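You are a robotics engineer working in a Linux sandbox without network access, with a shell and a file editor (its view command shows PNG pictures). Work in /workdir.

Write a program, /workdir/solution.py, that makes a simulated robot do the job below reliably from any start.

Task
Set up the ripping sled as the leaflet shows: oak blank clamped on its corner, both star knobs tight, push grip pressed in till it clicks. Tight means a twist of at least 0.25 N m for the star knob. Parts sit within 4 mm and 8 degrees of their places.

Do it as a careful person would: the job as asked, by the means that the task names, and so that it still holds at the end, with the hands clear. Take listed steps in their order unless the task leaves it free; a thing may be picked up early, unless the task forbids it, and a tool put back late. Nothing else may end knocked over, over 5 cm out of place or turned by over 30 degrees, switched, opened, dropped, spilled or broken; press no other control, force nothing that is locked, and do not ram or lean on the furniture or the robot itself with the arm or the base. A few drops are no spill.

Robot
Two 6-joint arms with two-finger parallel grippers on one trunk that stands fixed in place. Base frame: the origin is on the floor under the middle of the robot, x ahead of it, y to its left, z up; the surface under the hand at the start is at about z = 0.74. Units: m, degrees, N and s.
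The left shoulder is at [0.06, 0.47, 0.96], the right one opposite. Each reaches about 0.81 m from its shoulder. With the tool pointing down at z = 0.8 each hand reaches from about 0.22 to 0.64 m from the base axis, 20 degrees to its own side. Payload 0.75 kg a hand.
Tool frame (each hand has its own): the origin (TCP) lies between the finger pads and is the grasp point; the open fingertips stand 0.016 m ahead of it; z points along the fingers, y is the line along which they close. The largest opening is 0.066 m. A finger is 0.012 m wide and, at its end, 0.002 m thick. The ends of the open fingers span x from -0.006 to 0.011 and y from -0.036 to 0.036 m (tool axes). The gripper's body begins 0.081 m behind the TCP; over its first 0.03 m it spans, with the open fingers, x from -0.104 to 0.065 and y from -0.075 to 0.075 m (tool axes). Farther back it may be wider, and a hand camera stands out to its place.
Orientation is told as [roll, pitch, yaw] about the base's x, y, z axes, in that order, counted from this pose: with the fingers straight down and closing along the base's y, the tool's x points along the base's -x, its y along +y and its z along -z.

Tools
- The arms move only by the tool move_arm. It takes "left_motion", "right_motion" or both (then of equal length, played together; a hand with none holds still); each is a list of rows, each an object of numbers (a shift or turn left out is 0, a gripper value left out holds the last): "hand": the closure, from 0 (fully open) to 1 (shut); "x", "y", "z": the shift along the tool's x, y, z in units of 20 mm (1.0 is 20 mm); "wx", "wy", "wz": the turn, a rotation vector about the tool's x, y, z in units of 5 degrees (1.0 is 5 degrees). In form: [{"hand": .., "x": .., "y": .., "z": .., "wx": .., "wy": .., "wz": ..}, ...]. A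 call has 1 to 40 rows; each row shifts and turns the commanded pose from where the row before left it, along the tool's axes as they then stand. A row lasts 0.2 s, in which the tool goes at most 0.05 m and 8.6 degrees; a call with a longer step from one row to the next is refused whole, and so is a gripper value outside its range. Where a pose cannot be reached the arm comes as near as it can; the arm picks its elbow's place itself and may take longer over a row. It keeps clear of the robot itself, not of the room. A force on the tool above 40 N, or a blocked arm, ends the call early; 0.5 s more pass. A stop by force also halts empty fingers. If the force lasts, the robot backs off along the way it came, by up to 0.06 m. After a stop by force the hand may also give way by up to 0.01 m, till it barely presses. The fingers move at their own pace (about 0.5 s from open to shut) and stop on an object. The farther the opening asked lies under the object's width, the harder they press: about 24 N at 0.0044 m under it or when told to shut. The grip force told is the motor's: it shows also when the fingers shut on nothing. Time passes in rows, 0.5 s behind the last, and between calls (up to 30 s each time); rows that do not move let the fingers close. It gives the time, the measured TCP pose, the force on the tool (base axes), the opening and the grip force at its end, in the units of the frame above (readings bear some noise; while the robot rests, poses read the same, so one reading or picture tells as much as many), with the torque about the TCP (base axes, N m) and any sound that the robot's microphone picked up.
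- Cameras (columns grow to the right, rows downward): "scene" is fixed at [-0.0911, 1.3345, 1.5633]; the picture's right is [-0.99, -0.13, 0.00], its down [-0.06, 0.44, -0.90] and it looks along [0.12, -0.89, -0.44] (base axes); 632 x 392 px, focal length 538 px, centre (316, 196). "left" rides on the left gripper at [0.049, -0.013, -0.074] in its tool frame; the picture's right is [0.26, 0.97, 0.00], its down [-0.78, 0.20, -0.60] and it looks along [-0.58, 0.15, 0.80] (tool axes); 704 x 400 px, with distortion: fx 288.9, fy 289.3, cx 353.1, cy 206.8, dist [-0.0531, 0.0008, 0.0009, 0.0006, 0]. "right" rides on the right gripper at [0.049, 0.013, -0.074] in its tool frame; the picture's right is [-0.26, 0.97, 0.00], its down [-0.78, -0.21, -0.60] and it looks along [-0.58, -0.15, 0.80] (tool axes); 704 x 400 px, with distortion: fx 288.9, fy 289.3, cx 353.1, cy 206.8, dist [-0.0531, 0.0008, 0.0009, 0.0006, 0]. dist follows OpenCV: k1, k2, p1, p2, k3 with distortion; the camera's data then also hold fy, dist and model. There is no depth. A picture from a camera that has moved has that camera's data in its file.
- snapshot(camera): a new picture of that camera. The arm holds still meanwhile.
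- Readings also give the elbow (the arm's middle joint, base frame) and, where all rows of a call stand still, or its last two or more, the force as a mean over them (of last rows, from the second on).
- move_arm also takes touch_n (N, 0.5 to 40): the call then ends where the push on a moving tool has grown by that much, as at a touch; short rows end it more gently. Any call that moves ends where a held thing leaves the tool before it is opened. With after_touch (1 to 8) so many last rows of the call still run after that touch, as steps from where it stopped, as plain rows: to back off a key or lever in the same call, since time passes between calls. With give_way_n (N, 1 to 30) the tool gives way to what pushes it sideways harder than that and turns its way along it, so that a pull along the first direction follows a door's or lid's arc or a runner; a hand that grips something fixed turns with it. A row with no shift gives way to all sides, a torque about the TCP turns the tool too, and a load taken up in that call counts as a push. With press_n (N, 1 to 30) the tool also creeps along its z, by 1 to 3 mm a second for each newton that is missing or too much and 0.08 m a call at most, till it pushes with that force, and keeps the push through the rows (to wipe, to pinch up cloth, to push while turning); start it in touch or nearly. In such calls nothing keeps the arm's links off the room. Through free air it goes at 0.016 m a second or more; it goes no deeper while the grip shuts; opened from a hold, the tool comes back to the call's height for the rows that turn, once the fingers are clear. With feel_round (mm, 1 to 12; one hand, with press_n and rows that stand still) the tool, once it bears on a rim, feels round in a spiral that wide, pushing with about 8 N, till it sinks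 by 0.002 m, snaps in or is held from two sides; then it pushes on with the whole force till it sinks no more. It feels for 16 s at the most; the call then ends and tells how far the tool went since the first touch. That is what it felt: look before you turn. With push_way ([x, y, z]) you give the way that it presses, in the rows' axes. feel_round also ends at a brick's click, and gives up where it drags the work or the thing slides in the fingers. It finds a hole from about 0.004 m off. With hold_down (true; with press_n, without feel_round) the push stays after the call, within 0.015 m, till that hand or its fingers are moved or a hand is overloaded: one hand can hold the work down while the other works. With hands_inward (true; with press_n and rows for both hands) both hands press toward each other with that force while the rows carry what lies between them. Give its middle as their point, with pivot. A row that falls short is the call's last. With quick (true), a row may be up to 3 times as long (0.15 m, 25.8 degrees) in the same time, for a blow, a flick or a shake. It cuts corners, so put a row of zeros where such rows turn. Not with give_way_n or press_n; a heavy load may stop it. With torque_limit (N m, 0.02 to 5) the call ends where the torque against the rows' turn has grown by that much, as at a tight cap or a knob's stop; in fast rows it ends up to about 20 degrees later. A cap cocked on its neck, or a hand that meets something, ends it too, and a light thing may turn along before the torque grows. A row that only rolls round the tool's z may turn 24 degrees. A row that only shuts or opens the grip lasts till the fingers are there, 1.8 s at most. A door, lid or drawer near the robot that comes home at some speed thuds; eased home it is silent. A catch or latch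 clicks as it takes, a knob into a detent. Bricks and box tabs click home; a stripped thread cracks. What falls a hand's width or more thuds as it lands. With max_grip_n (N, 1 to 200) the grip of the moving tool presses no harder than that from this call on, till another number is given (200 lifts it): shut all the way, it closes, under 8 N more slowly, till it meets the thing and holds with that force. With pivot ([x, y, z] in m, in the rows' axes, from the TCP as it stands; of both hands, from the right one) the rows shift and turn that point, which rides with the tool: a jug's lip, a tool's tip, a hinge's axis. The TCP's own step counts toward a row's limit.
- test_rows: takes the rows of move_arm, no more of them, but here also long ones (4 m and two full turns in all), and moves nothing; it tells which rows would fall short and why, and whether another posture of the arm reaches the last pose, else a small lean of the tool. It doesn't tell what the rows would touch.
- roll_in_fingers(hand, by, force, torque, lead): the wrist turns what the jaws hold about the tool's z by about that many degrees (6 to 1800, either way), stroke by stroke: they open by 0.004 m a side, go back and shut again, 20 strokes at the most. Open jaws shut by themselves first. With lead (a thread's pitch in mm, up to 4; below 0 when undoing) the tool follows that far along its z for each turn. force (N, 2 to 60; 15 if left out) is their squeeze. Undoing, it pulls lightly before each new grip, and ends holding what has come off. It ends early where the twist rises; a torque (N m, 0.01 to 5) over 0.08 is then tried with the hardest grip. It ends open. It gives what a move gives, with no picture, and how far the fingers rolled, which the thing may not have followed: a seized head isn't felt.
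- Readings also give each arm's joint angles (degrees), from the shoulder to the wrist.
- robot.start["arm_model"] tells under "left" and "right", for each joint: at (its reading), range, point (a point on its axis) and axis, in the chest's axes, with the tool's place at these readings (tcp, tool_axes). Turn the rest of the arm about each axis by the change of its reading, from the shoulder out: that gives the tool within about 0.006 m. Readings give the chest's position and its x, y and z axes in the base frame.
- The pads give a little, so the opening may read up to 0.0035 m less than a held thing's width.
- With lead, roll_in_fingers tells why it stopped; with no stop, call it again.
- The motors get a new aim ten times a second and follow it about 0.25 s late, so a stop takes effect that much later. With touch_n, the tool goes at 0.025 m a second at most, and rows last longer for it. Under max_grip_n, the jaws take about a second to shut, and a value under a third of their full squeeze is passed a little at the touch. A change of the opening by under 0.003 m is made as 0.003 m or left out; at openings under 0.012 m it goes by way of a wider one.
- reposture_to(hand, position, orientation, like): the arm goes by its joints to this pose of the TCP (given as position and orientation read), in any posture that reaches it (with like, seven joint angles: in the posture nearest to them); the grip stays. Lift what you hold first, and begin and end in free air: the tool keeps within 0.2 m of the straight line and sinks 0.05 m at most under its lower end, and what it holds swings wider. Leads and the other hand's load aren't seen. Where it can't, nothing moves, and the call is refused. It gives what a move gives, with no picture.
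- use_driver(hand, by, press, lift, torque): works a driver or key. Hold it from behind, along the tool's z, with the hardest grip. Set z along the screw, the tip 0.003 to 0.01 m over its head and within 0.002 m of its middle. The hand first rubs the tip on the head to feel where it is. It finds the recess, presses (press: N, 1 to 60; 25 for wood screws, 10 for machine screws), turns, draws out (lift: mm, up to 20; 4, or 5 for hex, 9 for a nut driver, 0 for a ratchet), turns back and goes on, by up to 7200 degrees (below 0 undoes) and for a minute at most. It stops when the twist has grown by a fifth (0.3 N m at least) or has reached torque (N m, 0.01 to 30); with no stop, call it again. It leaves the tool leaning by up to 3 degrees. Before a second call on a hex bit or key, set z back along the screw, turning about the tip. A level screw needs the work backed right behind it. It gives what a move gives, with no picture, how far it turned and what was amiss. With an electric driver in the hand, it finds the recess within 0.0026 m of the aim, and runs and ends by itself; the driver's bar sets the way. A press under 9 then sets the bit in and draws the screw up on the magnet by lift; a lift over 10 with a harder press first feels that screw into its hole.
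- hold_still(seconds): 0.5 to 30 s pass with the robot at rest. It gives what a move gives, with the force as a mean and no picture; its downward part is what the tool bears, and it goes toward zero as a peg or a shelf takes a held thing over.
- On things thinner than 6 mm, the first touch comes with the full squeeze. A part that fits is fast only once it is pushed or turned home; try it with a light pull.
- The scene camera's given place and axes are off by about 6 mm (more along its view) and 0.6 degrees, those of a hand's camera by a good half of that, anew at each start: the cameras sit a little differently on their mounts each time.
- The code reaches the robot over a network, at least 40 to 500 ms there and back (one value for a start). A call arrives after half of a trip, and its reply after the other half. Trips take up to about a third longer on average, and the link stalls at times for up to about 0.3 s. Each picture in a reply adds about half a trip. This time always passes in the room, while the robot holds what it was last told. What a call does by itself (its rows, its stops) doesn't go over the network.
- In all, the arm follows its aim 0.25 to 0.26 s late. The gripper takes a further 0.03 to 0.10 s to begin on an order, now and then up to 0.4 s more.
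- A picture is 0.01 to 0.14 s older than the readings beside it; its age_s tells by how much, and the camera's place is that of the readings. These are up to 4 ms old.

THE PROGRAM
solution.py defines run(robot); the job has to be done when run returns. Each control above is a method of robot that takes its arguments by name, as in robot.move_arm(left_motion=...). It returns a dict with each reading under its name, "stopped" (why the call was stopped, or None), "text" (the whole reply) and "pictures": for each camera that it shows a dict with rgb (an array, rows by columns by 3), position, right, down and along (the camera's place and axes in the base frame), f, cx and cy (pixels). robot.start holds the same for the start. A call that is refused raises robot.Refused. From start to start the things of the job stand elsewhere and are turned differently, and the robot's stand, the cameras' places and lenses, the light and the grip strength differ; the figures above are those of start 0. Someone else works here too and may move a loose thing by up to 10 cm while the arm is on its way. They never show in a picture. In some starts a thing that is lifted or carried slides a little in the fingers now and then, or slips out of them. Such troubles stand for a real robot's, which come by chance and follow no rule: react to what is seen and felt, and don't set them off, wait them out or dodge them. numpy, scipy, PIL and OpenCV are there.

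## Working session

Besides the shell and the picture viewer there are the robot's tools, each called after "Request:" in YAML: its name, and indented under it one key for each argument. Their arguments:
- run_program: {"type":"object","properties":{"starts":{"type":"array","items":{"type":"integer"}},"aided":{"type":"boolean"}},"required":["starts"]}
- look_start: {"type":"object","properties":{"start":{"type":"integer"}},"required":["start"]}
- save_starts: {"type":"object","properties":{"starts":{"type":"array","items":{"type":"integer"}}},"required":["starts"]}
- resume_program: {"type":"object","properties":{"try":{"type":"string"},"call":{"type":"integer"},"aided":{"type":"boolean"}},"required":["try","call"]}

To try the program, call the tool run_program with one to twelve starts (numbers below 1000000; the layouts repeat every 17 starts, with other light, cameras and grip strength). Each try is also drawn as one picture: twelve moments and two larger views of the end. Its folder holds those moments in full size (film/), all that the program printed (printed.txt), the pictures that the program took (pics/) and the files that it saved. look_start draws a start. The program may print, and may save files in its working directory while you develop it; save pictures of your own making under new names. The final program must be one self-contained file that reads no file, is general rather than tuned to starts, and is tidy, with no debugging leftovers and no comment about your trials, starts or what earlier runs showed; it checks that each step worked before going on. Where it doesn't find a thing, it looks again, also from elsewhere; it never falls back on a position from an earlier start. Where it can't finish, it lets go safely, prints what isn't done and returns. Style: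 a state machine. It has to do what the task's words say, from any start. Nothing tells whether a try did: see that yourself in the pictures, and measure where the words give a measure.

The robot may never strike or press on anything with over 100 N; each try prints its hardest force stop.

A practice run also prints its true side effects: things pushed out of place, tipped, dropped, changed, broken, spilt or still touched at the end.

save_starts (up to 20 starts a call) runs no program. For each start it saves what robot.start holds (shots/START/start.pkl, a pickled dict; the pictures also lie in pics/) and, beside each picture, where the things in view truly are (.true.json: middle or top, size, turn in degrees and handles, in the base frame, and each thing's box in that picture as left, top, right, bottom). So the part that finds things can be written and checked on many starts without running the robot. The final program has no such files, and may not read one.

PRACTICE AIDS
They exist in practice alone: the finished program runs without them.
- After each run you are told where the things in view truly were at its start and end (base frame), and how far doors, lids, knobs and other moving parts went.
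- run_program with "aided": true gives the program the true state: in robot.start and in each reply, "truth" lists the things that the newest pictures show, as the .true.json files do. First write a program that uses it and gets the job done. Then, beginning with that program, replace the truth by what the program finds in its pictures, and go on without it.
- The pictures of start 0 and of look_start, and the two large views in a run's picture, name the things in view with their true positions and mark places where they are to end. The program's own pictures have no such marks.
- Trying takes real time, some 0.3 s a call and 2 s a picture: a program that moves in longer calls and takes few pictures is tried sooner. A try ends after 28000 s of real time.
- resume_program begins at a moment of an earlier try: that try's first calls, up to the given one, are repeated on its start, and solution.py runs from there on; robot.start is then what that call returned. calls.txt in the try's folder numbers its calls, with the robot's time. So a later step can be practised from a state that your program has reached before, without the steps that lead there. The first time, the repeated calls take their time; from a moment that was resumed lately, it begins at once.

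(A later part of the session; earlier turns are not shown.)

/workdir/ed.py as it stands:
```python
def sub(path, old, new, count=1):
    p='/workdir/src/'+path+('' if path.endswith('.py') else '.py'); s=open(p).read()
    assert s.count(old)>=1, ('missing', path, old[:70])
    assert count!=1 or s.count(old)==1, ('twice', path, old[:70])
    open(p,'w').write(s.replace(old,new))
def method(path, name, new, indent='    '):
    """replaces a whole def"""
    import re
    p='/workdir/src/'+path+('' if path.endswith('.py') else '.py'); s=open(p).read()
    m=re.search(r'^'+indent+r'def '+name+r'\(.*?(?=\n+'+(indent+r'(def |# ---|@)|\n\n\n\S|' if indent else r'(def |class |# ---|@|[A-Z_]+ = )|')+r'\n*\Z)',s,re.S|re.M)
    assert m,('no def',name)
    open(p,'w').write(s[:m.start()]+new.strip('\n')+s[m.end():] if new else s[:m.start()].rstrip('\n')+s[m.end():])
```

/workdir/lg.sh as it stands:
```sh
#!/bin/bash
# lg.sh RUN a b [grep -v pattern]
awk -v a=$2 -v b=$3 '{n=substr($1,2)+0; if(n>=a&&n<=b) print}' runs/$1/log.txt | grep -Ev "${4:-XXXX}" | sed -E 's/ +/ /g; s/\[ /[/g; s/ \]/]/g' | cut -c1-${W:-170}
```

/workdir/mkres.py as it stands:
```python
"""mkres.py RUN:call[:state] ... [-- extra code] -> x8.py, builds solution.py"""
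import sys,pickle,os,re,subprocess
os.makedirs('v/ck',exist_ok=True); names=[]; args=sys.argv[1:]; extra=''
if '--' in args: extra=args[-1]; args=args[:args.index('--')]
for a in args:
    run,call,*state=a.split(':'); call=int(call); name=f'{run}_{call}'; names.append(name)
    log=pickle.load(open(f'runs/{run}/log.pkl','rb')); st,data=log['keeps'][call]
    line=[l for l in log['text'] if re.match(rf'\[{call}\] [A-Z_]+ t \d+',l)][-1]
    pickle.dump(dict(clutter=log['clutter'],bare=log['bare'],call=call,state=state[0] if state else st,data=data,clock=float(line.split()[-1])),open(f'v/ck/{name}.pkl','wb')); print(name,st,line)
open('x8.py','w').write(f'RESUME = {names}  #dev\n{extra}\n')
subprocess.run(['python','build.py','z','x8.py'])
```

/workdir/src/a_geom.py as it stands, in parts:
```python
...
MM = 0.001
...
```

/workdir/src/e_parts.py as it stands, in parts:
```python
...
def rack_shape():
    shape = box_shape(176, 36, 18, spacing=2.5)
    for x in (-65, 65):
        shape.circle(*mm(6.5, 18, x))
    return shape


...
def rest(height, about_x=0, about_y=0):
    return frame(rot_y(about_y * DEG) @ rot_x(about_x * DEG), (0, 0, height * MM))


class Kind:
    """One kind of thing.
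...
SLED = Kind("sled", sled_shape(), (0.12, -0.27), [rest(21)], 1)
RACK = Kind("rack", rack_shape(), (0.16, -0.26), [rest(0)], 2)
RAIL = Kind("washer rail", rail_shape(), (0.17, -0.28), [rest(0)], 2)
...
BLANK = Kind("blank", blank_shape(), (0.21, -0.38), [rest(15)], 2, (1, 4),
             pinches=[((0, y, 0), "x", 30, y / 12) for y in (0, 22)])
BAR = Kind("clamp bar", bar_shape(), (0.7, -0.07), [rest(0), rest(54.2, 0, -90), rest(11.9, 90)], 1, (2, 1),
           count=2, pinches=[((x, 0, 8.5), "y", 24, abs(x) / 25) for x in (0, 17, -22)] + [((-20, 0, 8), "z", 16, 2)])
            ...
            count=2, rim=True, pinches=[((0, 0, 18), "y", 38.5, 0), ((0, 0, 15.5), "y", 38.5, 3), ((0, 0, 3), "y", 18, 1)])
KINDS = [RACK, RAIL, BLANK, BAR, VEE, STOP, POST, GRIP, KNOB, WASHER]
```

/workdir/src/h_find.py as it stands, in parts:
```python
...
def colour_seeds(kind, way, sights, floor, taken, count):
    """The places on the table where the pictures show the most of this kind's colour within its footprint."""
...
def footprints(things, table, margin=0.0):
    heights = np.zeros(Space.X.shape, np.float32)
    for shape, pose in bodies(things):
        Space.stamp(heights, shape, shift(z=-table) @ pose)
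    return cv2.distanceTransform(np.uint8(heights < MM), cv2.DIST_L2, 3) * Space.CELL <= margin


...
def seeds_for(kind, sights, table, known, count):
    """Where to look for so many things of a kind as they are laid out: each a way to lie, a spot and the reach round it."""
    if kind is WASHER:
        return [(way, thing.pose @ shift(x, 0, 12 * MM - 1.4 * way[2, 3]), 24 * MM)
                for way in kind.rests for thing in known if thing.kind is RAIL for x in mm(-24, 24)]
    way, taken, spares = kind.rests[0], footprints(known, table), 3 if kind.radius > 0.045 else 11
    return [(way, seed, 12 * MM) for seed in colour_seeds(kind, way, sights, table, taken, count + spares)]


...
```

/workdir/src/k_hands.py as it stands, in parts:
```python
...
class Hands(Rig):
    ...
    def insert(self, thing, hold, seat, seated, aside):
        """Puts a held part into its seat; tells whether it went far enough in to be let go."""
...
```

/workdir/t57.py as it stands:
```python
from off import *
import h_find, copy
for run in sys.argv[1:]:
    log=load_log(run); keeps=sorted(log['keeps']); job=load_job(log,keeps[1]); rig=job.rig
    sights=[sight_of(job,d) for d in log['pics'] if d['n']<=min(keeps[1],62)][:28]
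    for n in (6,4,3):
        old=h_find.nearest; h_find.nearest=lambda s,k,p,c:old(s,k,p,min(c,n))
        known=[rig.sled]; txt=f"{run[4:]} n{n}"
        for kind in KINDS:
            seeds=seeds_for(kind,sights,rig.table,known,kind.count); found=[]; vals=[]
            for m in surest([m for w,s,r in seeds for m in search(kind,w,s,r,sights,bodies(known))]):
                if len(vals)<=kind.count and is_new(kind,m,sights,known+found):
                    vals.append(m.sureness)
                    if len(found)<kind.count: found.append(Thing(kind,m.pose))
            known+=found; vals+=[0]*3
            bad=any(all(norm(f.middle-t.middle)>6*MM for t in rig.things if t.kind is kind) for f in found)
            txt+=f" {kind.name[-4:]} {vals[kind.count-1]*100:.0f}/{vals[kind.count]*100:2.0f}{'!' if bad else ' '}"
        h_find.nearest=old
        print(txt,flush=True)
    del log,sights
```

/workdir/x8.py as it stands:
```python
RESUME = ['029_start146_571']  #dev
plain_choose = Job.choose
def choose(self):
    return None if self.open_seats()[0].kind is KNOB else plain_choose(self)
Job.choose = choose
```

```bash
cd /workdir; cp -r src old_src15; cat > /tmp/e.py <<'EOF'
import sys; sys.path.insert(0,'/workdir')
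from ed import *
sub('e_parts','RACK = Kind("rack", rack_shape(), (0.16, -0.26), [rest(0)], 2)','RACK = Kind("rack", rack_shape(), (0.16, -0.26), [rest(0)], 2, count=2)')
sub('e_parts','KINDS = [RACK, RAIL, BLANK, BAR,','KINDS = [BLANK, RACK, RAIL, BAR,')
sub('h_find','''    way, taken, spares = kind.rests[0], footprints(known, table), 3 if kind.radius > 0.045 else 11
    return [(way, seed, 12 * MM) for seed in colour_seeds(kind, way, sights, table, taken, count + spares)]''',
'''    way, taken, spares = kind.rests[0], footprints(known, table), 4 if kind.radius > 0.07 else 11
    return [(way, seed, 12 * MM) for seed in colour_seeds(kind, way, sights, table, taken, count + spares)]''')
EOF
./py /tmp/e.py; cat t56.py; ls runs | tail -30; sed -i 's/for n in (6,4,3):/for n in (3,):/' t57.py; cat py; cat build.py
```

```text
from off import *
import h_find, copy
def rail2():
    shape = box_shape(90, 40, 4, spacing=2)
    ridge = rectangle(*mm(90, 8))
    shape.loop(ridge, 12 * MM)
    x=np.abs(shape.points[:,0]); keep=~((shape.points[:,2]>10*MM)&(x>12*MM)&(x<40*MM)); shape.points,shape.tangents=shape.points[keep],shape.tangents[keep]
    shape.solid(prism_planes(ridge, 0, 12 * MM))
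    return shape
def rail3():
    shape=rail2(); keep=shape.points[:,2]>1*MM; shape.points,shape.tangents=shape.points[keep],shape.tangents[keep]; return shape
R2=copy.copy(RAIL); R2.shape=rail2(); R3=copy.copy(RAIL); R3.shape=rail3()
for run in sys.argv[1:]:
    log=load_log(run); keeps=sorted(log['keeps']); job=load_job(log,keeps[1]); rig=job.rig
    sights=[sight_of(job,d) for d in log['pics'] if d['n']<=min(keeps[1],62)][:28]
    known=[rig.sled]+[t for t in rig.things if t.kind is RACK]
    seeds=seeds_for(RAIL,sights,rig.table,known,1); txt=run
    for K,n in ((RAIL,6),(R2,6),(R3,6),(RAIL,3),(R2,3)):
        old=h_find.nearest; h_find.nearest=lambda s,k,p,c:old(s,k,p,min(c,n))
        ms=surest([m for w,s,r in seeds for m in search(K,w,s,r,sights,bodies(known))]); h_find.nearest=old
        nx=next((m for m in ms if norm(m.pose[:3,3]-ms[0].pose[:3,3])>0.05),None)
        txt+=f" | {ms[0].sureness:.2f} {(ms[0].pose[:2,3]/MM).round().astype(int)} nx {nx.sureness if nx else 0:.2f}"
    print(txt,flush=True); del log,sights
025_start28
026_start136
026_start137
026_start138
026_start139
026_start140
026_start141
027_start138
028_start138
029_start142
029_start143
029_start145
029_start146
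029_start147
029_start151
030_start146
031_start146
032_start146
033_start142
034_start146
035_start142
036_start146
037_start153
037_start154
037_start155
037_start156
037_start157
037_start158
038_start146
038_start158
#!/bin/bash
PYTHONPATH=/workdir:/workdir/src:$PYTHONPATH exec python "$@"
"""python build.py [final] [lastletter extra.py ...]: lines ending in #dev are dropped from the final build"""
import sys,glob,re
args=sys.argv[1:]; final=bool(args) and args[0]=='final'; args=args[final:]
out=[]
files=sorted(glob.glob('/workdir/src/[a-z]_*.py'))
if args: files=[f for f in files if f.split('/')[-1][0]<=args[0]]+args[1:]
for f in files:
    s=open(f).read(); s=re.sub(r'^from [a-z]_\w+ import \*\n+','',s)
    if final: s='\n'.join(l for l in s.split('\n') if not l.rstrip().endswith('#dev'))
    out.append(s.strip('\n'))
open('/workdir/solution.py','w').write('\n\n\n'.join(out)+'\n')
```

```bash
cd /workdir; (time ./py t57.py 037_start153 037_start154 037_start155 029_start146 029_start142 > v/t57a.txt 2>&1 &) ; time ./py t57.py 037_start156 037_start157 037_start158 029_start143 029_start145 > v/t57b.txt 2>&1; sleep 20; cat v/t57a.txt v/t57b.txt
```

```text
start153 n3 lank 70/ 0  rack 55/33! rail 57/35   bar 69/ 0  lock 69/31  stop 67/31  post 61/26  grip 65/37  knob 67/30  sher 71/ 0 
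start154 n3 lank 80/ 0  rack 44/39! rail 62/40   bar 73/ 0  lock 59/32  stop 70/41  post 76/33  grip 78/41  knob 75/36  sher 76/ 0 
start155 n3 lank 73/ 0  rack 56/35! rail 54/33   bar 67/ 0  lock 68/32  stop 78/36  post 60/26  grip 75/39  knob 60/33  sher 69/ 0 
start146 n3 lank 67/ 0  rack 35/33! rail 60/39   bar 81/24  lock 73/32  stop 71/36  post 55/30  grip 66/40  knob 67/33  sher 61/ 0 
start142 n3 lank 78/ 0  rack 59/35! rail 61/38   bar 82/31  lock 70/40  stop 65/40  post 66/37  grip 65/47  knob 68/36  sher 69/36 
start156 n3 lank 74/ 0  rack 40/31! rail 64/38   bar 74/ 0  lock 72/36  stop 82/40  post 69/39  grip 72/31  knob 80/31  sher 81/49 
start157 n3 lank 75/ 0  rack 59/34! rail 64/40   bar 76/20  lock 70/32  stop 81/39  post 72/36  grip 74/41  knob 70/33  sher 80/ 0 
start158 n3 lank 65/30  rack 44/ 0! rail 55/35!  bar 66/ 0  lock 64/30  stop 64/36  post 43/30  grip 46/35  knob 55/35  sher 66/38!
start143 n3 lank 77/ 0  rack 34/34! rail 57/35   bar 70/ 0  lock 68/29  stop 68/35  post 66/22  grip 72/37  knob 69/32  sher 76/ 0 
start145 n3 lank 76/ 0  rack 53/35! rail 69/39   bar 79/ 0  lock 75/35  stop 62/38  post 73/31  grip 74/40  knob 77/32  sher 81/ 0 
real	1m35.987s
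user	1m35.054s
sys	0m0.238s

real	1m36.830s
user	1m35.943s
sys	0m0.216s
```

```bash
cd /workdir; ./py mkres.py 037_start153:560:choose -- "$(cat x9b.txt)"; ./py lint.py
```

```text
037_start153_560 fetch [560] FETCH t 837
unused ['os', 'rebuild', 'persistent_id', 'persistent_load']
unknown attrs ['BINS', 'CELL', 'FAR', 'LAYER', 'LIFT', 'MOST_SEARCHES', 'MOST_STATES', 'MOST_STOPS', 'MOST_TROUBLES', 'SCATTER', 'X', '__dict__']
long lines []
```

Request:
resume_program:
  try: "037_start153"
  call: 560

```text
start 153: the program ran to its end; ended at 889 s after 29 calls; force stops 0; side effects: none; picture: runs/039_start153/film.png
truly, at the start (base frame, m): vee block middle [0.355, 0.306, 0.755], turned 127.0 degrees; end stop middle [0.27, 0.108, 0.766], turned -84.0 degrees; heel post middle [0.305, -0.371, 0.777], turned 108.0 degrees; clamp bar middle [0.601, 0.106, 0.748], turned 57.0 degrees; washer middle [0.272, -0.31, 0.753], turned -90.0 degrees; vee block middle [0.407, 0.209, 0.755], turned 29.0 degrees; end stop middle [0.309, 0.393, 0.766], turned -140.0 degrees; heel post middle [0.547, -0.241, 0.777], turned -81.0 degrees; clamp bar middle [0.59, 0.21, 0.748], turned -169.0 degrees; washer middle [0.328, -0.31, 0.753], turned -90.0 degrees; short oak blank middle [0.328, -0.056, 0.755], turned -88.0 degrees; star knob middle [0.494, -0.236, 0.751], turned -93.0 degrees; star knob middle [0.608, -0.155, 0.751], turned 36.0 degrees; push grip middle [0.364, -0.303, 0.755], turned 150.0 degrees; ripping sled middle [0.442, -0.025, 0.79], turned -90.0 degrees; rubber ring middle [0.488, 0.382, 0.744], turned -90.0 degrees
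truly, at the end (base frame, m): vee block middle [0.408, -0.095, 0.768], turned 90.0 degrees; heel post middle [0.485, 0.044, 0.785], turned 14.0 degrees; clamp bar middle [0.446, -0.096, 0.818], turned -91.0 degrees; vee block middle [0.409, 0.044, 0.768], turned 90.0 degrees; end stop middle [0.409, 0.104, 0.773], turned -90.0 degrees; heel post middle [0.484, -0.096, 0.785], turned -8.0 degrees; clamp bar middle [0.447, 0.045, 0.818], turned -94.0 degrees; washer middle [0.451, 0.045, 0.827], turned 129.0 degrees; short oak blank middle [0.408, -0.027, 0.79], turned -90.0 degrees; star knob middle [0.494, -0.236, 0.751], turned -93.0 degrees; star knob middle [0.608, -0.155, 0.751], turned 36.0 degrees; push grip middle [0.479, -0.026, 0.787], turned -51.0 degrees; rubber ring middle [0.488, 0.45, 0.744], turned -90.0 degrees; rubber ring middle [0.488, 0.382, 0.744], turned -90.0 degrees; rubber ring middle [0.488, 0.518, 0.744], turned -90.0 degrees; rubber ring middle [0.552, 0.45, 0.744], turned -90.0 degrees
Not done: star knob, star knob (None)
[589] END cpu 4 t 889
```

```bash
cd /workdir; W=150 ./lg.sh 039_start153 560 600 | head -70; python build.py
```

```text
[560] RESUMED 560 837.00 836.60
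[560] CHOOSE t 0
[560] PLAN washer [326.7 -309.2 754.1] right tilt 22 > 24 pad [0. 0. 1.] cost 2.49 to [447.2 45.6 826.9]
[560] FETCH t 0
[563] askew 0.73 0.73 [-0.2 -0.3 -0.5 -0.5 1. 0.]
[563] locate washer 0.73 0.63 104 [-0.3 -0.2 -0.1 0. 0. 0.]
[566] askew 0.67 0.68 [-0.2 0.2 0.3 3.4 1. 0.]
[566] locate washer 0.67 0.61 208 [-0.2 0.1 -0. 0. 0. -0.]
[568] settled [1. 0.2 -0.3 -0.3 -0.3 -0.1] 1
[569] grip 21.30 of 24.00 tool moved [1.4 -0.6 0.1 -0.1 0.6 -0.1]
[570] CARRY t 856
[572] behold washer 0.93 72 [0.2 0.1 -1.5 0.3 -0.5 0.1] [0.93, 0.94, 0.92, 0.86]
[572] sled 0.80 185 [0.1 -0.3 0.4 -0. -0. 0.3]
[572] INSERT t 864
[574] behold washer 0.92 72 [0.2 0.1 -0.3 0.2 0.1 0.] [0.92, 0.92, 0.91, 0.89]
[574] sled 0.86 131 [0.1 0. 0.4 0. 0. 0.1]
[577] settled [-0.1 -0.3 -0.5 -0.2 0.1 0.1] 3
[578] entered [0.4 1.1 -0.7]
[579] lower [0.5 1.2 5.6] [0.2 0.2 0.3] [0.2 0.7 0.5 0.1 -0.2 0.3]
[581] lower [0.4 1. 5.5] [0.2 0.7 0.5] [0. 1.6 0.2 0.7 0.7 -0.2]
[582] behold washer 0.95 66 [-0. 0. -0.2 0.1 0.5 0.] [0.95, 0.95, 0.94, 0.92]
[582] sled 0.87 145 [0. 0.1 0. -0.1 0.1 -0.]
[582] IN [0.1 0.6 6.2] [0.4 1.4 0.5]
[585] CHECK t 880
[588] sled 0.66 281 [0.6 -0.3 -0.2 -0. -0.1 -0.2]
[588] SEATED? washer 0.89 95 [-0.4 -0.4 0.1 -0.1 0.1 0.] free 0.94 [-0.3 -0.3 1.3 -0.8 1.2 -0.]
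[588] TICK t 882
[588] DONE washer
[588] CHOOSE t 882
[589] END cpu 4 t 889
```

Request:
run_program:
  starts: [159,160,161,162,163,164]

```text
start 159: the program ran to its end; ended at 2421 s after 1328 calls; force stops 0; side effects: none; picture: runs/040_start159/film.png
truly, at the start (base frame, m): vee block middle [0.378, 0.324, 0.755], turned -131.0 degrees; end stop middle [0.394, 0.247, 0.766], turned 39.0 degrees; heel post middle [0.351, -0.091, 0.777], turned 126.0 degrees; clamp bar middle [0.499, 0.379, 0.748], turned 43.0 degrees; washer middle [0.329, -0.159, 0.753], turned -88.0 degrees; vee block middle [0.399, 0.474, 0.755], turned 52.0 degrees; end stop middle [0.691, 0.221, 0.766], turned -140.0 degrees; heel post middle [0.625, -0.156, 0.777], turned 156.0 degrees; clamp bar middle [0.606, 0.103, 0.748], turned -14.0 degrees; washer middle [0.374, -0.16, 0.753], turned -90.0 degrees; short oak blank middle [0.334, 0.091, 0.755], turned 111.0 degrees; star knob middle [0.418, -0.077, 0.751], turned -86.0 degrees; star knob middle [0.619, -0.078, 0.751], turned 4.0 degrees; push grip middle [0.463, -0.205, 0.76], turned -44.0 degrees; ripping sled middle [0.492, 0.125, 0.79], turned -90.0 degrees; rubber ring middle [0.538, 0.532, 0.744], turned -90.0 degrees
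truly, at the end (base frame, m): vee block middle [0.421, 0.069, 0.768], turned 83.0 degrees; end stop middle [0.445, 0.267, 0.773], turned 83.0 degrees; heel post middle [0.513, 0.2, 0.785], turned -152.0 degrees; clamp bar middle [0.475, 0.204, 0.818], turned -96.0 degrees; washer middle [0.48, 0.203, 0.827], turned -49.0 degrees; vee block middle [0.438, 0.208, 0.768], turned 83.0 degrees; heel post middle [0.496, 0.061, 0.785], turned 129.0 degrees; clamp bar middle [0.458, 0.065, 0.818], turned -97.0 degrees; short oak blank middle [0.429, 0.137, 0.79], turned 83.0 degrees; star knob middle [0.48, 0.204, 0.84], turned 178.0 degrees; star knob middle [0.463, 0.065, 0.84], turned 34.0 degrees; push grip middle [0.499, 0.131, 0.787], turned -168.0 degrees; rubber ring middle [0.538, 0.532, 0.744], turned -90.0 degrees; rubber ring middle [0.602, 0.532, 0.744], turned -90.0 degrees
The sled is set up.
[100] TROUBLE stopped in row 9 (left hand): the held thing left the tool; the commanded pose is now the measured one 
[238]    SLID end stop 0.76 128 [ 0.6  0.1 -2.   0.2 26.6  1. ] [0.44, 0.76, 0.44, 0.6]
[244] TROUBLE the end stop isn't in its seat 
[263]    SLID end stop 0.80 114 [ -5.8  -1.2   0.3   2.8 -11.8  -0.1] [0.58, 0.8, 0.58, 0.75]
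[279]    NOT IN [-5.3  1.8  6.9] [ 0.4 -3.9  0.2]
[306]    NOT IN [-3.   2.8  7.3] [ 0.5 -2.6  1.3]
[331]    SLID end stop 0.71 111 [-3.6  0.   1.4  0.1 -0.8  0.2] [0.52, 0.71, 0.66, 0.7]
[341] TROUBLE the end stop isn't where it was 
[390] TROUBLE the push grip isn't where it was 
[584] TROUBLE the heel post isn't where it was 
[1024]    TWIST 0.54 after 8.00 in all 2230.33
[1305]    TWIST 0.48 after 44.42 in all 2230.29
[1324]    TWIST 0.56 after 11.77 in all 2242.10
[1328] END cpu 292 t 2421

start 160: the program ran to its end; ended at 2104 s after 1138 calls; force stops 0; side effects: none; picture: runs/040_start160/film.png
truly, at the start (base frame, m): vee block middle [0.563, 0.17, 0.755], turned 105.0 degrees; end stop middle [0.489, 0.151, 0.766], turned 89.0 degrees; heel post middle [0.68, -0.137, 0.777], turned 50.0 degrees; clamp bar middle [0.632, 0.202, 0.748], turned 11.0 degrees; washer middle [0.322, -0.31, 0.753], turned -90.0 degrees; vee block middle [0.365, 0.269, 0.755], turned 70.0 degrees; end stop middle [0.426, 0.178, 0.766], turned -26.0 degrees; heel post middle [0.623, -0.025, 0.777], turned 104.0 degrees; clamp bar middle [0.539, 0.277, 0.748], turned 128.0 degrees; washer middle [0.374, -0.308, 0.753], turned -93.0 degrees; short oak blank middle [0.332, 0.059, 0.755], turned -73.0 degrees; star knob middle [0.595, -0.245, 0.751], turned -164.0 degrees; star knob middle [0.357, -0.23, 0.751], turned -121.0 degrees; push grip middle [0.661, -0.332, 0.755], turned -36.0 degrees; ripping sled middle [0.492, -0.025, 0.79], turned -90.0 degrees; rubber ring middle [0.538, 0.382, 0.744], turned -90.0 degrees
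truly, at the end (base frame, m): vee block middle [0.45, 0.046, 0.768], turned 90.0 degrees; end stop middle [0.45, 0.105, 0.773], turned 90.0 degrees; heel post middle [0.525, -0.094, 0.785], turned 35.0 degrees; clamp bar middle [0.487, -0.094, 0.818], turned -89.0 degrees; vee block middle [0.45, -0.093, 0.768], turned 90.0 degrees; end stop middle [0.449, -0.152, 0.773], turned -90.0 degrees; heel post middle [0.526, 0.046, 0.785], turned 35.0 degrees; clamp bar middle [0.487, 0.046, 0.818], turned -90.0 degrees; washer middle [0.492, 0.046, 0.827], turned 127.0 degrees; short oak blank middle [0.45, -0.023, 0.79], turned -90.0 degrees; star knob middle [0.492, -0.094, 0.84], turned 124.0 degrees; star knob middle [0.492, 0.046, 0.84], turned 172.0 degrees; push grip middle [0.52, -0.024, 0.787], turned 142.0 degrees; rubber ring middle [0.538, 0.45, 0.744], turned -90.0 degrees; rubber ring middle [0.538, 0.518, 0.744], turned -90.0 degrees; rubber ring middle [0.538, 0.382, 0.744], turned -90.0 degrees
The sled is set up.
[354]    SLID heel post 0.65 172 [-15.    0.4  -7.5  -0.8  -7.3  -0.2] [0.25, 0.58, 0.65, 0.6]
[364] TROUBLE the heel post isn't where it was 
[851]    TWIST 0.57 after 8.66 in all 2232.95
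[1090]    TWIST 0.11 after 49.42 in all 2143.52
[1115]    TWIST 0.52 after 11.79 in all 2219.73
[1134]    TWIST 0.51 after 11.50 in all 2244.45
[1138] END cpu 145 t 2103

start 161: the program ran to its end; ended at 3033 s after 2081 calls; force stops 0; side effects: none; picture: runs/040_start161/film.png
truly, at the start (base frame, m): vee block middle [0.434, 0.411, 0.755], turned 19.0 degrees; end stop middle [0.367, 0.327, 0.766], turned 134.0 degrees; heel post middle [0.601, -0.192, 0.777], turned 114.0 degrees; clamp bar middle [0.649, 0.124, 0.748], turned 146.0 degrees; washer middle [0.322, -0.26, 0.753], turned -90.0 degrees; vee block middle [0.311, 0.269, 0.755], turned 109.0 degrees; end stop middle [0.57, 0.364, 0.766], turned 124.0 degrees; heel post middle [0.658, -0.217, 0.777], turned 37.0 degrees; clamp bar middle [0.545, 0.269, 0.748], turned 176.0 degrees; washer middle [0.381, -0.261, 0.753], turned -94.0 degrees; short oak blank middle [0.327, 0.04, 0.755], turned -98.0 degrees; star knob middle [0.376, -0.179, 0.751], turned 146.0 degrees; star knob middle [0.327, -0.315, 0.751], turned -1.0 degrees; push grip middle [0.496, -0.306, 0.759], turned -80.0 degrees; ripping sled middle [0.492, 0.025, 0.79], turned -90.0 degrees; rubber ring middle [0.538, 0.432, 0.744], turned -90.0 degrees
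truly, at the end (base frame, m): vee block middle [0.462, -0.044, 0.768], turned -89.0 degrees; end stop middle [0.458, 0.156, 0.773], turned -89.0 degrees; clamp bar middle [0.498, 0.097, 0.818], turned -90.0 degrees; washer middle [0.501, 0.097, 0.827], turned -34.0 degrees; vee block middle [0.46, 0.096, 0.768], turned -89.0 degrees; end stop middle [0.456, -0.102, 0.774], turned 91.0 degrees; heel post middle [0.535, 0.097, 0.785], turned 170.0 degrees; clamp bar middle [0.5, -0.043, 0.818], turned -88.0 degrees; washer middle [0.501, 0.096, 0.829], turned -4.0 degrees; short oak blank middle [0.461, 0.026, 0.79], turned 91.0 degrees; star knob middle [0.502, 0.097, 0.842], turned -90.0 degrees; star knob middle [0.504, -0.043, 0.838], turned 47.0 degrees; push grip middle [0.531, 0.027, 0.787], turned -171.0 degrees; rubber ring middle [0.538, 0.432, 0.744], turned -90.0 degrees; rubber ring middle [0.538, 0.5, 0.744], turned -90.0 degrees; rubber ring middle [0.538, 0.568, 0.744], turned -90.0 degrees
1. ]
[710]    NOT IN [ 0.2 -0.3  8. ] [-1.1 -0.  -0.9]
[730]    NOT IN [0.3 0.2 8.1] [-0.7  0.7 -0.6]
[747]    NOT IN [0.4 0.  7.9] [-1.1  0.4  0.1]
[763]    NOT IN [ 2.7  1.8 11.3] [-0.2 -0.2  0.1]
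[776]    NOT IN [ 0.2 -0.6  8.1] [-1.5  0.  -0.2]
[793]    NOT IN [ 0.3 -0.2  8.2] [-0.8 -0.5 -0.4]
[793] TROUBLE the washer doesn't go in 
[809]    NOT IN [-0.   0.2  8.3] [-0.8 -0.6 -0.3]
[822]    NOT IN [0.4 0.8 8.2] [-0.6 -0.2  0.5]
[838]    NOT IN [0.6 0.7 8.1] [-0.8 -0.4 -0.5]
[855]    NOT IN [ 0.2 -0.   8.2] [-1.3 -0.2  0.3]
[869]    NOT IN [ 0.7 -0.6  8.3] [-0.2 -0.7 -0.5]
[885]    NOT IN [0.1 0.7 8.2] [-0.8 -0.1  0.2]
[901]    NOT IN [0.5 0.7 8.2] [-0.9 -0.3  0.4]
[901] TROUBLE the washer doesn't go in 
[921]    NOT IN [1.1 0.5 8.3] [ 0.1  0.2 -0.2]
[940]    NOT IN [ 0.3  2.5 11.3] [-0.8  1.1  0.3]
[957]    NOT IN [0.9 0.2 8.1] [-1.2 -0.  -0.5]
[978]    NOT IN [1.  0.5 8.2] [-1.   0.5 -0.4]
[996]    NOT IN [1.1 0.5 8.1] [-1.1 -0.5 -0.5]
[1010]    NOT IN [1.1 0.4 8.2] [-0.6  0.5 -0.3]
[1028]    NOT IN [-0.4  2.1 11.3] [-1.   0.5  0.1]
[1028] TROUBLE the washer doesn't go in 
[1048]    NOT IN [ 0.1  2.8 11.3] [-0.6  0.5  0.3]
[1063]    NOT IN [ 1.  -0.2  8.3] [-0.3 -0.2 -0.4]
[1082]    NOT IN [ 0.4  3.  11.3] [-0.3  0.2 -0. ]
[1099]    NOT IN [ 0.8 -0.1  8.2] [-1.3 -0.2 -0.3]
[1119]    NOT IN [ 0.9 -0.1  8.2] [-0.3 -0.7 -0.2]
[1136]    NOT IN [-0.3  1.5 11.2] [-0.8  1.   0.2]
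[1155]    NOT IN [-0.4  1.6 11.1] [-0.7  0.6  0.4]
[1155] TROUBLE the washer doesn't go in 
[1169]    NOT IN [ 1.2 -0.3  8.4] [ 0.1 -0.9 -0.6]
[1180]    NOT IN [-0.4  1.6 11.2] [ 0.1 -0.5  0.1]
[1194]    NOT IN [ 1.1 -0.2  8.2] [-0.3 -0.7 -0.6]
[1208]    NOT IN [ 1.4 -0.3  8.3] [-1.1  0.4 -0.6]
[1229]    NOT IN [ 1.2 -0.3  8.4] [ 0.3 -0.6 -0.2]
[1246]    NOT IN [-0.8  1.4 11.2] [-1.1  1.1  0.1]
[1259]    NOT IN [ 1.4 -0.7  8.1] [-1.2 -0.1 -0.8]
[1259] TROUBLE the washer doesn't go in 
[1276]    NOT IN [ 1.5 -0.3  8.3] [-0.5 -0.1 -0.3]
[1297]    NOT IN [ 1.7 -0.1  8.3] [-0.7  0.4 -0.2]
[1313]    NOT IN [ 1.7 -0.1  8.2] [-0.6 -0.1 -0.9]
[1328]    NOT IN [ 1.  -0.9  8.2] [-1.7  0.5 -0.2]
[1342]    NOT IN [ 1.7 -0.7  8.6] [-0.2 -0.3 -1. ]
[1349] TROUBLE the washer isn't where it was 
[1358] TROUBLE the washer isn't where it was 
[1375] TROUBLE the washer isn't where it was 
[1415] TROUBLE the fingers missed the washer 
[1844]    TWIST 0.43 after 46.75 in all 2872.70
[2046]    TWIST 0.49 after 43.95 in all 1733.18
[2077]    TWIST 0.48 after 45.84 in all 2918.54
[2081] END cpu 217 t 3032

start 162: the program ran to its end; ended at 1912 s after 1143 calls; force stops 0; side effects: none; picture: runs/040_start162/film.png
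truly, at the start (base frame, m): vee block middle [0.354, 0.341, 0.755], turned -141.0 degrees; end stop middle [0.627, 0.013, 0.766], turned -126.0 degrees; heel post middle [0.637, -0.292, 0.777], turned 83.0 degrees; clamp bar middle [0.511, 0.136, 0.748], turned -98.0 degrees; washer middle [0.329, -0.359, 0.753], turned -94.0 degrees; vee block middle [0.34, 0.227, 0.755], turned -64.0 degrees; end stop middle [0.368, -0.013, 0.766], turned 136.0 degrees; heel post middle [0.583, -0.286, 0.777], turned -115.0 degrees; clamp bar middle [0.532, 0.218, 0.748], turned 98.0 degrees; washer middle [0.376, -0.357, 0.753], turned -92.0 degrees; short oak blank middle [0.336, -0.189, 0.755], turned 73.0 degrees; star knob middle [0.433, -0.283, 0.751], turned -151.0 degrees; star knob middle [0.633, -0.217, 0.751], turned 1.0 degrees; push grip middle [0.649, -0.125, 0.755], turned 70.0 degrees; ripping sled middle [0.492, -0.075, 0.79], turned -90.0 degrees
truly, at the end (base frame, m): vee block middle [0.458, -0.147, 0.768], turned 90.0 degrees; end stop middle [0.459, 0.052, 0.773], turned -91.0 degrees; heel post middle [0.534, -0.147, 0.785], turned 99.0 degrees; clamp bar middle [0.495, -0.148, 0.818], turned -90.0 degrees; washer middle [0.499, -0.147, 0.827], turned 125.0 degrees; end stop middle [0.457, -0.205, 0.773], turned -90.0 degrees; heel post middle [0.534, -0.007, 0.785], turned 76.0 degrees; clamp bar middle [0.496, -0.007, 0.818], turned -90.0 degrees; short oak blank middle [0.458, -0.077, 0.79], turned 90.0 degrees; star knob middle [0.5, -0.147, 0.84], turned 143.0 degrees; star knob middle [0.5, -0.007, 0.84], turned 5.0 degrees; push grip middle [0.528, -0.077, 0.787], turned 175.0 degrees; rubber ring middle [0.538, 0.4, 0.744], turned -90.0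 degrees; rubber ring middle [0.538, 0.332, 0.744], turned -90.0 degrees; rubber ring middle [0.602, 0.4, 0.744], turned -90.0 degrees; rubber ring middle [0.602, 0.332, 0.744], turned -90.0 degrees
The sled is set up.
[152] TROUBLE the end stop isn't where it was 
[340] TROUBLE stopped in row 6 (right hand): the held thing left the tool; the commanded pose is now the measured one 
[790]    TWIST 0.50 after 18.18 in all 2219.14
[1060]    TWIST 0.09 after 48.28 in all 1918.32
[1116]    TWIST 0.55 after 11.47 in all 2270.55
[1139]    TWIST 0.54 after 24.40 in all 2243.54
[1143] END cpu 131 t 1912

start 163: the program ran to its end; ended at 1749 s after 1017 calls; force stops 0; side effects: none; picture: runs/040_start163/film.png
truly, at the start (base frame, m): vee block middle [0.302, 0.225, 0.755], turned 43.0 degrees; end stop middle [0.596, 0.094, 0.766], turned 131.0 degrees; heel post middle [0.432, -0.171, 0.777], turned -120.0 degrees; clamp bar middle [0.606, 0.211, 0.748], turned -166.0 degrees; washer middle [0.334, -0.259, 0.753], turned -89.0 degrees; vee block middle [0.503, 0.364, 0.755], turned -31.0 degrees; end stop middle [0.307, 0.41, 0.766], turned -154.0 degrees; heel post middle [0.694, -0.087, 0.777], turned 6.0 degrees; clamp bar middle [0.451, 0.259, 0.748], turned 97.0 degrees; washer middle [0.376, -0.254, 0.752], turned -92.0 degrees; short oak blank middle [0.368, 0.101, 0.755], turned 90.0 degrees; star knob middle [0.355, -0.195, 0.751], turned 154.0 degrees; star knob middle [0.507, -0.181, 0.751], turned -24.0 degrees; push grip middle [0.605, -0.197, 0.755], turned -109.0 degrees; ripping sled middle [0.492, 0.025, 0.79], turned -90.0 degrees; rubber ring middle [0.602, 0.432, 0.744], turned -90.0 degrees
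truly, at the end (base frame, m): vee block middle [0.447, 0.095, 0.768], turned 80.0 degrees; end stop middle [0.414, -0.101, 0.773], turned -99.0 degrees; heel post middle [0.521, 0.082, 0.785], turned 170.0 degrees; clamp bar middle [0.46, -0.049, 0.818], turned -99.0 degrees; end stop middle [0.457, 0.153, 0.773], turned -100.0 degrees; heel post middle [0.498, -0.056, 0.785], turned 44.0 degrees; clamp bar middle [0.484, 0.088, 0.818], turned -99.0 degrees; short oak blank middle [0.435, 0.026, 0.79], turned 80.0 degrees; star knob middle [0.488, 0.088, 0.84], turned 85.0 degrees; star knob middle [0.465, -0.05, 0.84], turned -67.0 degrees; push grip middle [0.504, 0.015, 0.787], turned 180.0 degrees; rubber ring middle [0.602, 0.432, 0.744], turned -90.0 degrees; rubber ring middle [0.602, 0.5, 0.744], turned -90.0 degrees; walnut socket knob middle [0.665, 0.432, 0.757], turned -79.0 degrees
The sled is set up.
[67] TROUBLE the vee block isn't where it was 
[776]    TWIST 0.08 after 48.64 in all 2033.58
[815]    TWIST 0.70 after 4.02 in all 2339.67
[995]    TWIST 0.55 after 11.98 in all 2238.93
[1013]    TWIST 0.75 after 4.05 in all 2343.73
[1017] END cpu 130 t 1749

start 164: the program ran to its end; ended at 1802 s after 1037 calls; force stops 0; side effects: none; picture: runs/040_start164/film.png
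truly, at the start (base frame, m): vee block middle [0.322, 0.097, 0.755], turned 154.0 degrees; end stop middle [0.623, -0.125, 0.766], turned 33.0 degrees; heel post middle [0.596, -0.219, 0.777], turned 42.0 degrees; clamp bar middle [0.651, 0.133, 0.748], turned -3.0 degrees; washer middle [0.322, -0.41, 0.753], turned -90.0 degrees; vee block middle [0.533, 0.183, 0.755], turned -92.0 degrees; end stop middle [0.296, 0.257, 0.766], turned 128.0 degrees; heel post middle [0.528, -0.457, 0.777], turned 104.0 degrees; clamp bar middle [0.417, 0.109, 0.748], turned -142.0 degrees; washer middle [0.381, -0.408, 0.753], turned -98.0 degrees; short oak blank middle [0.361, -0.09, 0.755], turned 85.0 degrees; star knob middle [0.309, -0.274, 0.751], turned -44.0 degrees; star knob middle [0.391, -0.337, 0.751], turned 62.0 degrees; push grip middle [0.633, -0.324, 0.755], turned -24.0 degrees; ripping sled middle [0.492, -0.125, 0.79], turned -90.0 degrees; rubber ring middle [0.538, 0.282, 0.744], turned -90.0 degrees
truly, at the end (base frame, m): vee block middle [0.457, -0.195, 0.768], turned 90.0 degrees; end stop middle [0.456, -0.253, 0.773], turned 90.0 degrees; heel post middle [0.532, -0.054, 0.785], turned -63.0 degrees; clamp bar middle [0.494, -0.055, 0.818], turned -88.0 degrees; washer middle [0.498, -0.195, 0.827], turned 116.0 degrees; vee block middle [0.456, -0.055, 0.768], turned -90.0 degrees; heel post middle [0.532, -0.194, 0.785], turned 180.0 degrees; clamp bar middle [0.494, -0.195, 0.818], turned -89.0 degrees; short oak blank middle [0.456, -0.125, 0.79], turned 90.0 degrees; star knob middle [0.498, -0.194, 0.84], turned -102.0 degrees; push grip middle [0.526, -0.124, 0.787], turned -116.0 degrees; rubber ring middle [0.538, 0.418, 0.744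], turned -90.0 degrees; rubber ring middle [0.538, 0.35, 0.744], turned -90.0 degrees; rubber ring middle [0.538, 0.282, 0.744], turned -90.0 degrees; rubber ring middle [0.602, 0.418, 0.744], turned -90.0 degrees; rubber ring middle [0.602, 0.35, 0.744], turned -90.0 degrees
The sled is set up.
[236]    NOT IN [ 2.1  1.5 13.2] [ 2.5 -1.1 -0.3]
[468]    SLID clamp bar 0.87 196 [ 5.4  0.4  2.2 -1.   1.   0.6] [0.61, 0.87, 0.85, 0.86]
[741]    TWIST 0.56 after 23.38 in all 2224.79
[963]    TWIST 0.07 after 51.37 in all 1914.26
[1017]    TWIST 0.43 after 45.66 in all 2218.71
[1033]    TWIST 0.57 after 5.00 in all 2229.79
[1037] END cpu 106 t 1802
```

```bash
cd /workdir; grep -n "PLAN\|DONE\|TROUBLE\|SLID" runs/040_start161/printed.txt | head -60; W=170 ./lg.sh 040_start161 600 735 | head -150
```

```text
2:[72]    SLID clamp bar 0.70 189 [-4.3  0.3  1.6 -2.  -0.4  0.8] [0.47, 0.7, 0.7, 0.4]
3:[218]    SLID end stop 0.69 104 [-2.   0.1 -3.4 -0.8 27.7 -1.2] [0.39, 0.69, 0.61, 0.59]
11:[669] TROUBLE the washer doesn't go in 
19:[793] TROUBLE the washer doesn't go in 
27:[901] TROUBLE the washer doesn't go in 
35:[1028] TROUBLE the washer doesn't go in 
43:[1155] TROUBLE the washer doesn't go in 
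51:[1259] TROUBLE the washer doesn't go in 
57:[1349] TROUBLE the washer isn't where it was 
58:[1358] TROUBLE the washer isn't where it was 
59:[1375] TROUBLE the washer isn't where it was 
60:[1415] TROUBLE the fingers missed the washer 
[600] behold washer 0.92 74 [-0. -0. 0.1 0.1 0.3 0.1] [0.92, 0.92, 0.86, 0.92]
[600] sled 0.84 136 [-0.2 0.9 -0.2 -0.1 -0.1 -0.1]
[600] INSERT t 974
[602] behold washer 0.94 74 [0. -0. -0. 0. -0.4 0.] [0.94, 0.94, 0.92, 0.66]
[602] sled 0.73 142 [-0.1 -0.5 -0.1 0. -0. 0.]
[611] settled [-0.3 -0.2 0.1 -0.4 0.1 -0.] 8
[612] entered [0. 0.2 0.8]
[613] lower [-1. 1.6 8.1] [-0.3 -0.3 0.3] [0.3 1. -0.2 -0.6 -0. 0.7]
[615] lower [-0.2 1.8 7.7] [-0.9 0.3 0.1] [-0.1 1.5 0.5 1.1 0.8 -0.6]
[616] behold washer 0.94 74 [0.1 0. -0.1 0. 0.2 0.] [0.94, 0.94, 0.94, 0.68]
[616] sled 0.79 165 [0.1 -0. -0.1 -0. -0. -0.1]
[616] NOT IN [-0.4 0.4 7.8] [-1.1 0.4 0.2]
[618] CARRY t 995
[620] behold washer 0.92 74 [-0.1 -0. 0.1 0. -0.3 0.] [0.92, 0.92, 0.9, 0.62]
[620] sled 0.85 134 [-0.2 0.4 -0.1 0. -0.1 0.]
[620] INSERT t 997
[622] behold washer 0.89 74 [0.1 -0. -0.1 0. -0.3 0.] [0.89, 0.89, 0.88, 0.63]
[622] sled 0.77 131 [0.2 -0.3 0. -0. -0. 0.1]
[629] settled [0.2 0.1 1.5 0. 0. -0.] 7
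[630] entered [1. -1.3 1.5]
[632] lower [2.7 0.1 11.4] [-0.5 0.3 -0.6] [0. 1.5 0.7 0.5 0.5 -0.1]
[633] behold washer 0.90 73 [0. 0. -0.1 0.1 -0.5 0.1] [0.9, 0.9, 0.87, 0.6]
[633] sled 0.71 126 [0.3 -0.2 -0.1 0. -0. -0.]
[633] NOT IN [3.7 0.2 11.6] [-0.3 -0.1 -0.6]
[635] CARRY t 1015
[637] behold washer 0.91 73 [-0. -0. 0.1 -0. -0.2 -0.] [0.91, 0.9, 0.84, 0.91]
[637] sled 0.78 113 [-0.5 0.6 -0.1 -0. -0.1 -0.2]
[637] INSERT t 1016
[639] behold washer 0.91 73 [0. -0. -0.1 -0.1 0.4 -0.1] [0.91, 0.91, 0.86, 0.61]
[639] sled 0.77 137 [0.1 -0.4 -0.2 -0. 0. 0.1]
[646] settled [-0.3 0.2 0. -0.3 0.2 -0.2] 7
[647] entered [0.2 0.2 -0.6]
[648] lower [0.9 0.5 8.3] [-0.5 0.2 0.1] [0.3 0.9 0.1 -0. -0.2 0.2]
[650] lower [1.3 0.1 8.1] [-0.9 0.3 -0.] [0. 1.5 0.7 0.3 0.4 0.1]
[651] behold washer 0.94 73 [0. 0. -0. 0. -0.4 0.] [0.94, 0.94, 0.92, 0.66]
[651] sled 0.74 164 [0.4 -0. -0. 0. -0. -0.]
[651] NOT IN [-0.3 0.1 8.] [-0.8 -0. -0.]
[653] CARRY t 1035
[655] behold washer 0.92 74 [-0. 0. 0.1 -0. 0.3 -0.] [0.92, 0.93, 0.87, 0.93]
[655] sled 0.79 125 [-0.6 0.4 -0.1 -0. -0. -0.]
[655] INSERT t 1036
[657] behold washer 0.94 73 [0. -0. -0. 0. -0.3 -0.] [0.94, 0.94, 0.92, 0.63]
[657] sled 0.76 143 [0.2 0.3 0. -0. -0. 0.]
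[665] settled [-0.2 -0.3 -0.9 -0.2 -0.1 -0.] 8
[666] entered [-0.5 0.9 0.9]
[668] lower [0.1 0.5 10.4] [-0.5 0.1 -0.1] [-0. 1.5 0.6 0.7 0.6 -0.1]
[669] behold washer 0.93 73 [0. -0. -0.1 -0.1 -0.5 -0.1] [0.93, 0.93, 0.91, 0.6]
[669] sled 0.71 145 [0.3 -0.6 0.1 0.1 0. 0.1]
[669] NOT IN [-0.1 1.2 10.3] [-0. -0.2 -0.1]
[669] TROUBLE the washer doesn't go in 
[669] RECOVER t 1052
[671] PUT_ASIDE t 1054
[672] CARRY t 1056
[674] behold washer 0.92 73 [-0. -0. 0.1 -0. -0.1 -0.] [0.92, 0.92, 0.9, 0.67]
[674] sled 0.78 133 [-0.4 -0.1 0.1 -0. -0.1 -0.1]
[674] INSERT t 1058
[676] behold washer 0.89 73 [0. -0. -0.1 -0.1 -0.5 -0.1] [0.89, 0.89, 0.87, 0.59]
[676] sled 0.73 131 [-0.1 0.4 0.2 -0. -0. 0.1]
[685] settled [0.4 -1. -0.1 -0. 0.2 0.1] 8
[686] entered [0.8 0.7 1.1]
[687] lower [0.7 0.4 8.3] [0.1 0.2 -0.5] [-0. 0.8 0.5 -0.4 -0.4 0.3]
[689] lower [0.9 -0.1 8.] [-0.3 0.1 -1.1] [-0. 1.4 0.8 0.6 0.2 -0.3]
[690] behold washer 0.95 73 [0. 0. -0.1 0. 0.6 0.] [0.95, 0.95, 0.94, 0.64]
[690] sled 0.77 157 [0.5 0. 0. -0. -0. -0.1]
[690] NOT IN [0.2 -0.1 8.3] [-0.6 0.6 -1.]
[692] CARRY t 1079
[694] behold washer 0.92 73 [-0.1 -0. 0.1 -0.1 -0.2 -0.1] [0.92, 0.92, 0.9, 0.66]
[694] sled 0.79 145 [-0.3 0.4 -0. -0. -0. -0.1]
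[694] INSERT t 1080
[696] behold washer 0.88 73 [0. -0. -0. -0.1 -0.1 -0.1] [0.88, 0.88, 0.86, 0.61]
[696] sled 0.76 121 [0. -0.1 0.2 0. -0. 0.]
[705] settled [-0.3 1.3 0.3 0.2 0.1 0.3] 8
[706] entered [-0.3 -0.4 0.6]
[707] lower [0.5 0.3 7.9] [-0.3 0.1 -0.1] [-0. 1. -0.2 -0. -0.1 0.1]
[709] lower [0.6 -0.2 7.7] [-1. 0. -1.] [-0. 1.6 0.5 0.6 0.4 -0.6]
[710] behold washer 0.94 73 [0. 0. -0. 0.1 -0. 0.1] [0.94, 0.94, 0.92, 0.64]
[710] sled 0.77 161 [0.3 -0.1 -0.1 -0. -0. -0.]
[710] NOT IN [0.2 -0.3 8.] [-1.1 -0. -0.9]
[712] CARRY t 1102
[714] behold washer 0.92 73 [-0. -0. 0.1 0. 0.2 0.] [0.92, 0.92, 0.9, 0.69]
[714] sled 0.73 126 [-0.3 0.4 0. -0. -0. -0.]
[714] INSERT t 1103
[716] behold washer 0.89 73 [0. -0. -0. -0. -0.3 -0.1] [0.89, 0.89, 0.87, 0.62]
[716] sled 0.73 124 [0.1 -0.4 -0. 0. -0. 0.1]
[725] settled [1.6 -0.3 1.9 0.2 -0.2 -0.2] 8
[726] entered [-0.2 -0.9 1.1]
[727] lower [0.6 -0.6 8.4] [-0.2 0.3 -0.4] [-0.2 1.1 -0.6 0.3 0.2 -0.3]
[729] lower [1.1 -0.7 7.8] [-0.4 0.4 -0.8] [-0.1 1.6 0.3 1.2 0.8 -0.7]
[730] behold washer 0.95 73 [0.1 0.1 -0.1 0. 0.4 0.] [0.95, 0.95, 0.94, 0.6]
[730] sled 0.77 156 [0.6 0.2 -0.2 -0. 0. -0.1]
[730] NOT IN [0.3 0.2 8.1] [-0.7 0.7 -0.6]
[732] CARRY t 1124
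[734] behold washer 0.92 73 [-0. 0. 0.1 -0.1 -0.2 -0.1] [0.92, 0.92, 0.9, 0.66]
[734] sled 0.78 142 [-0.3 0.2 -0.1 -0. -0. -0.]
[734] INSERT t 1125
```

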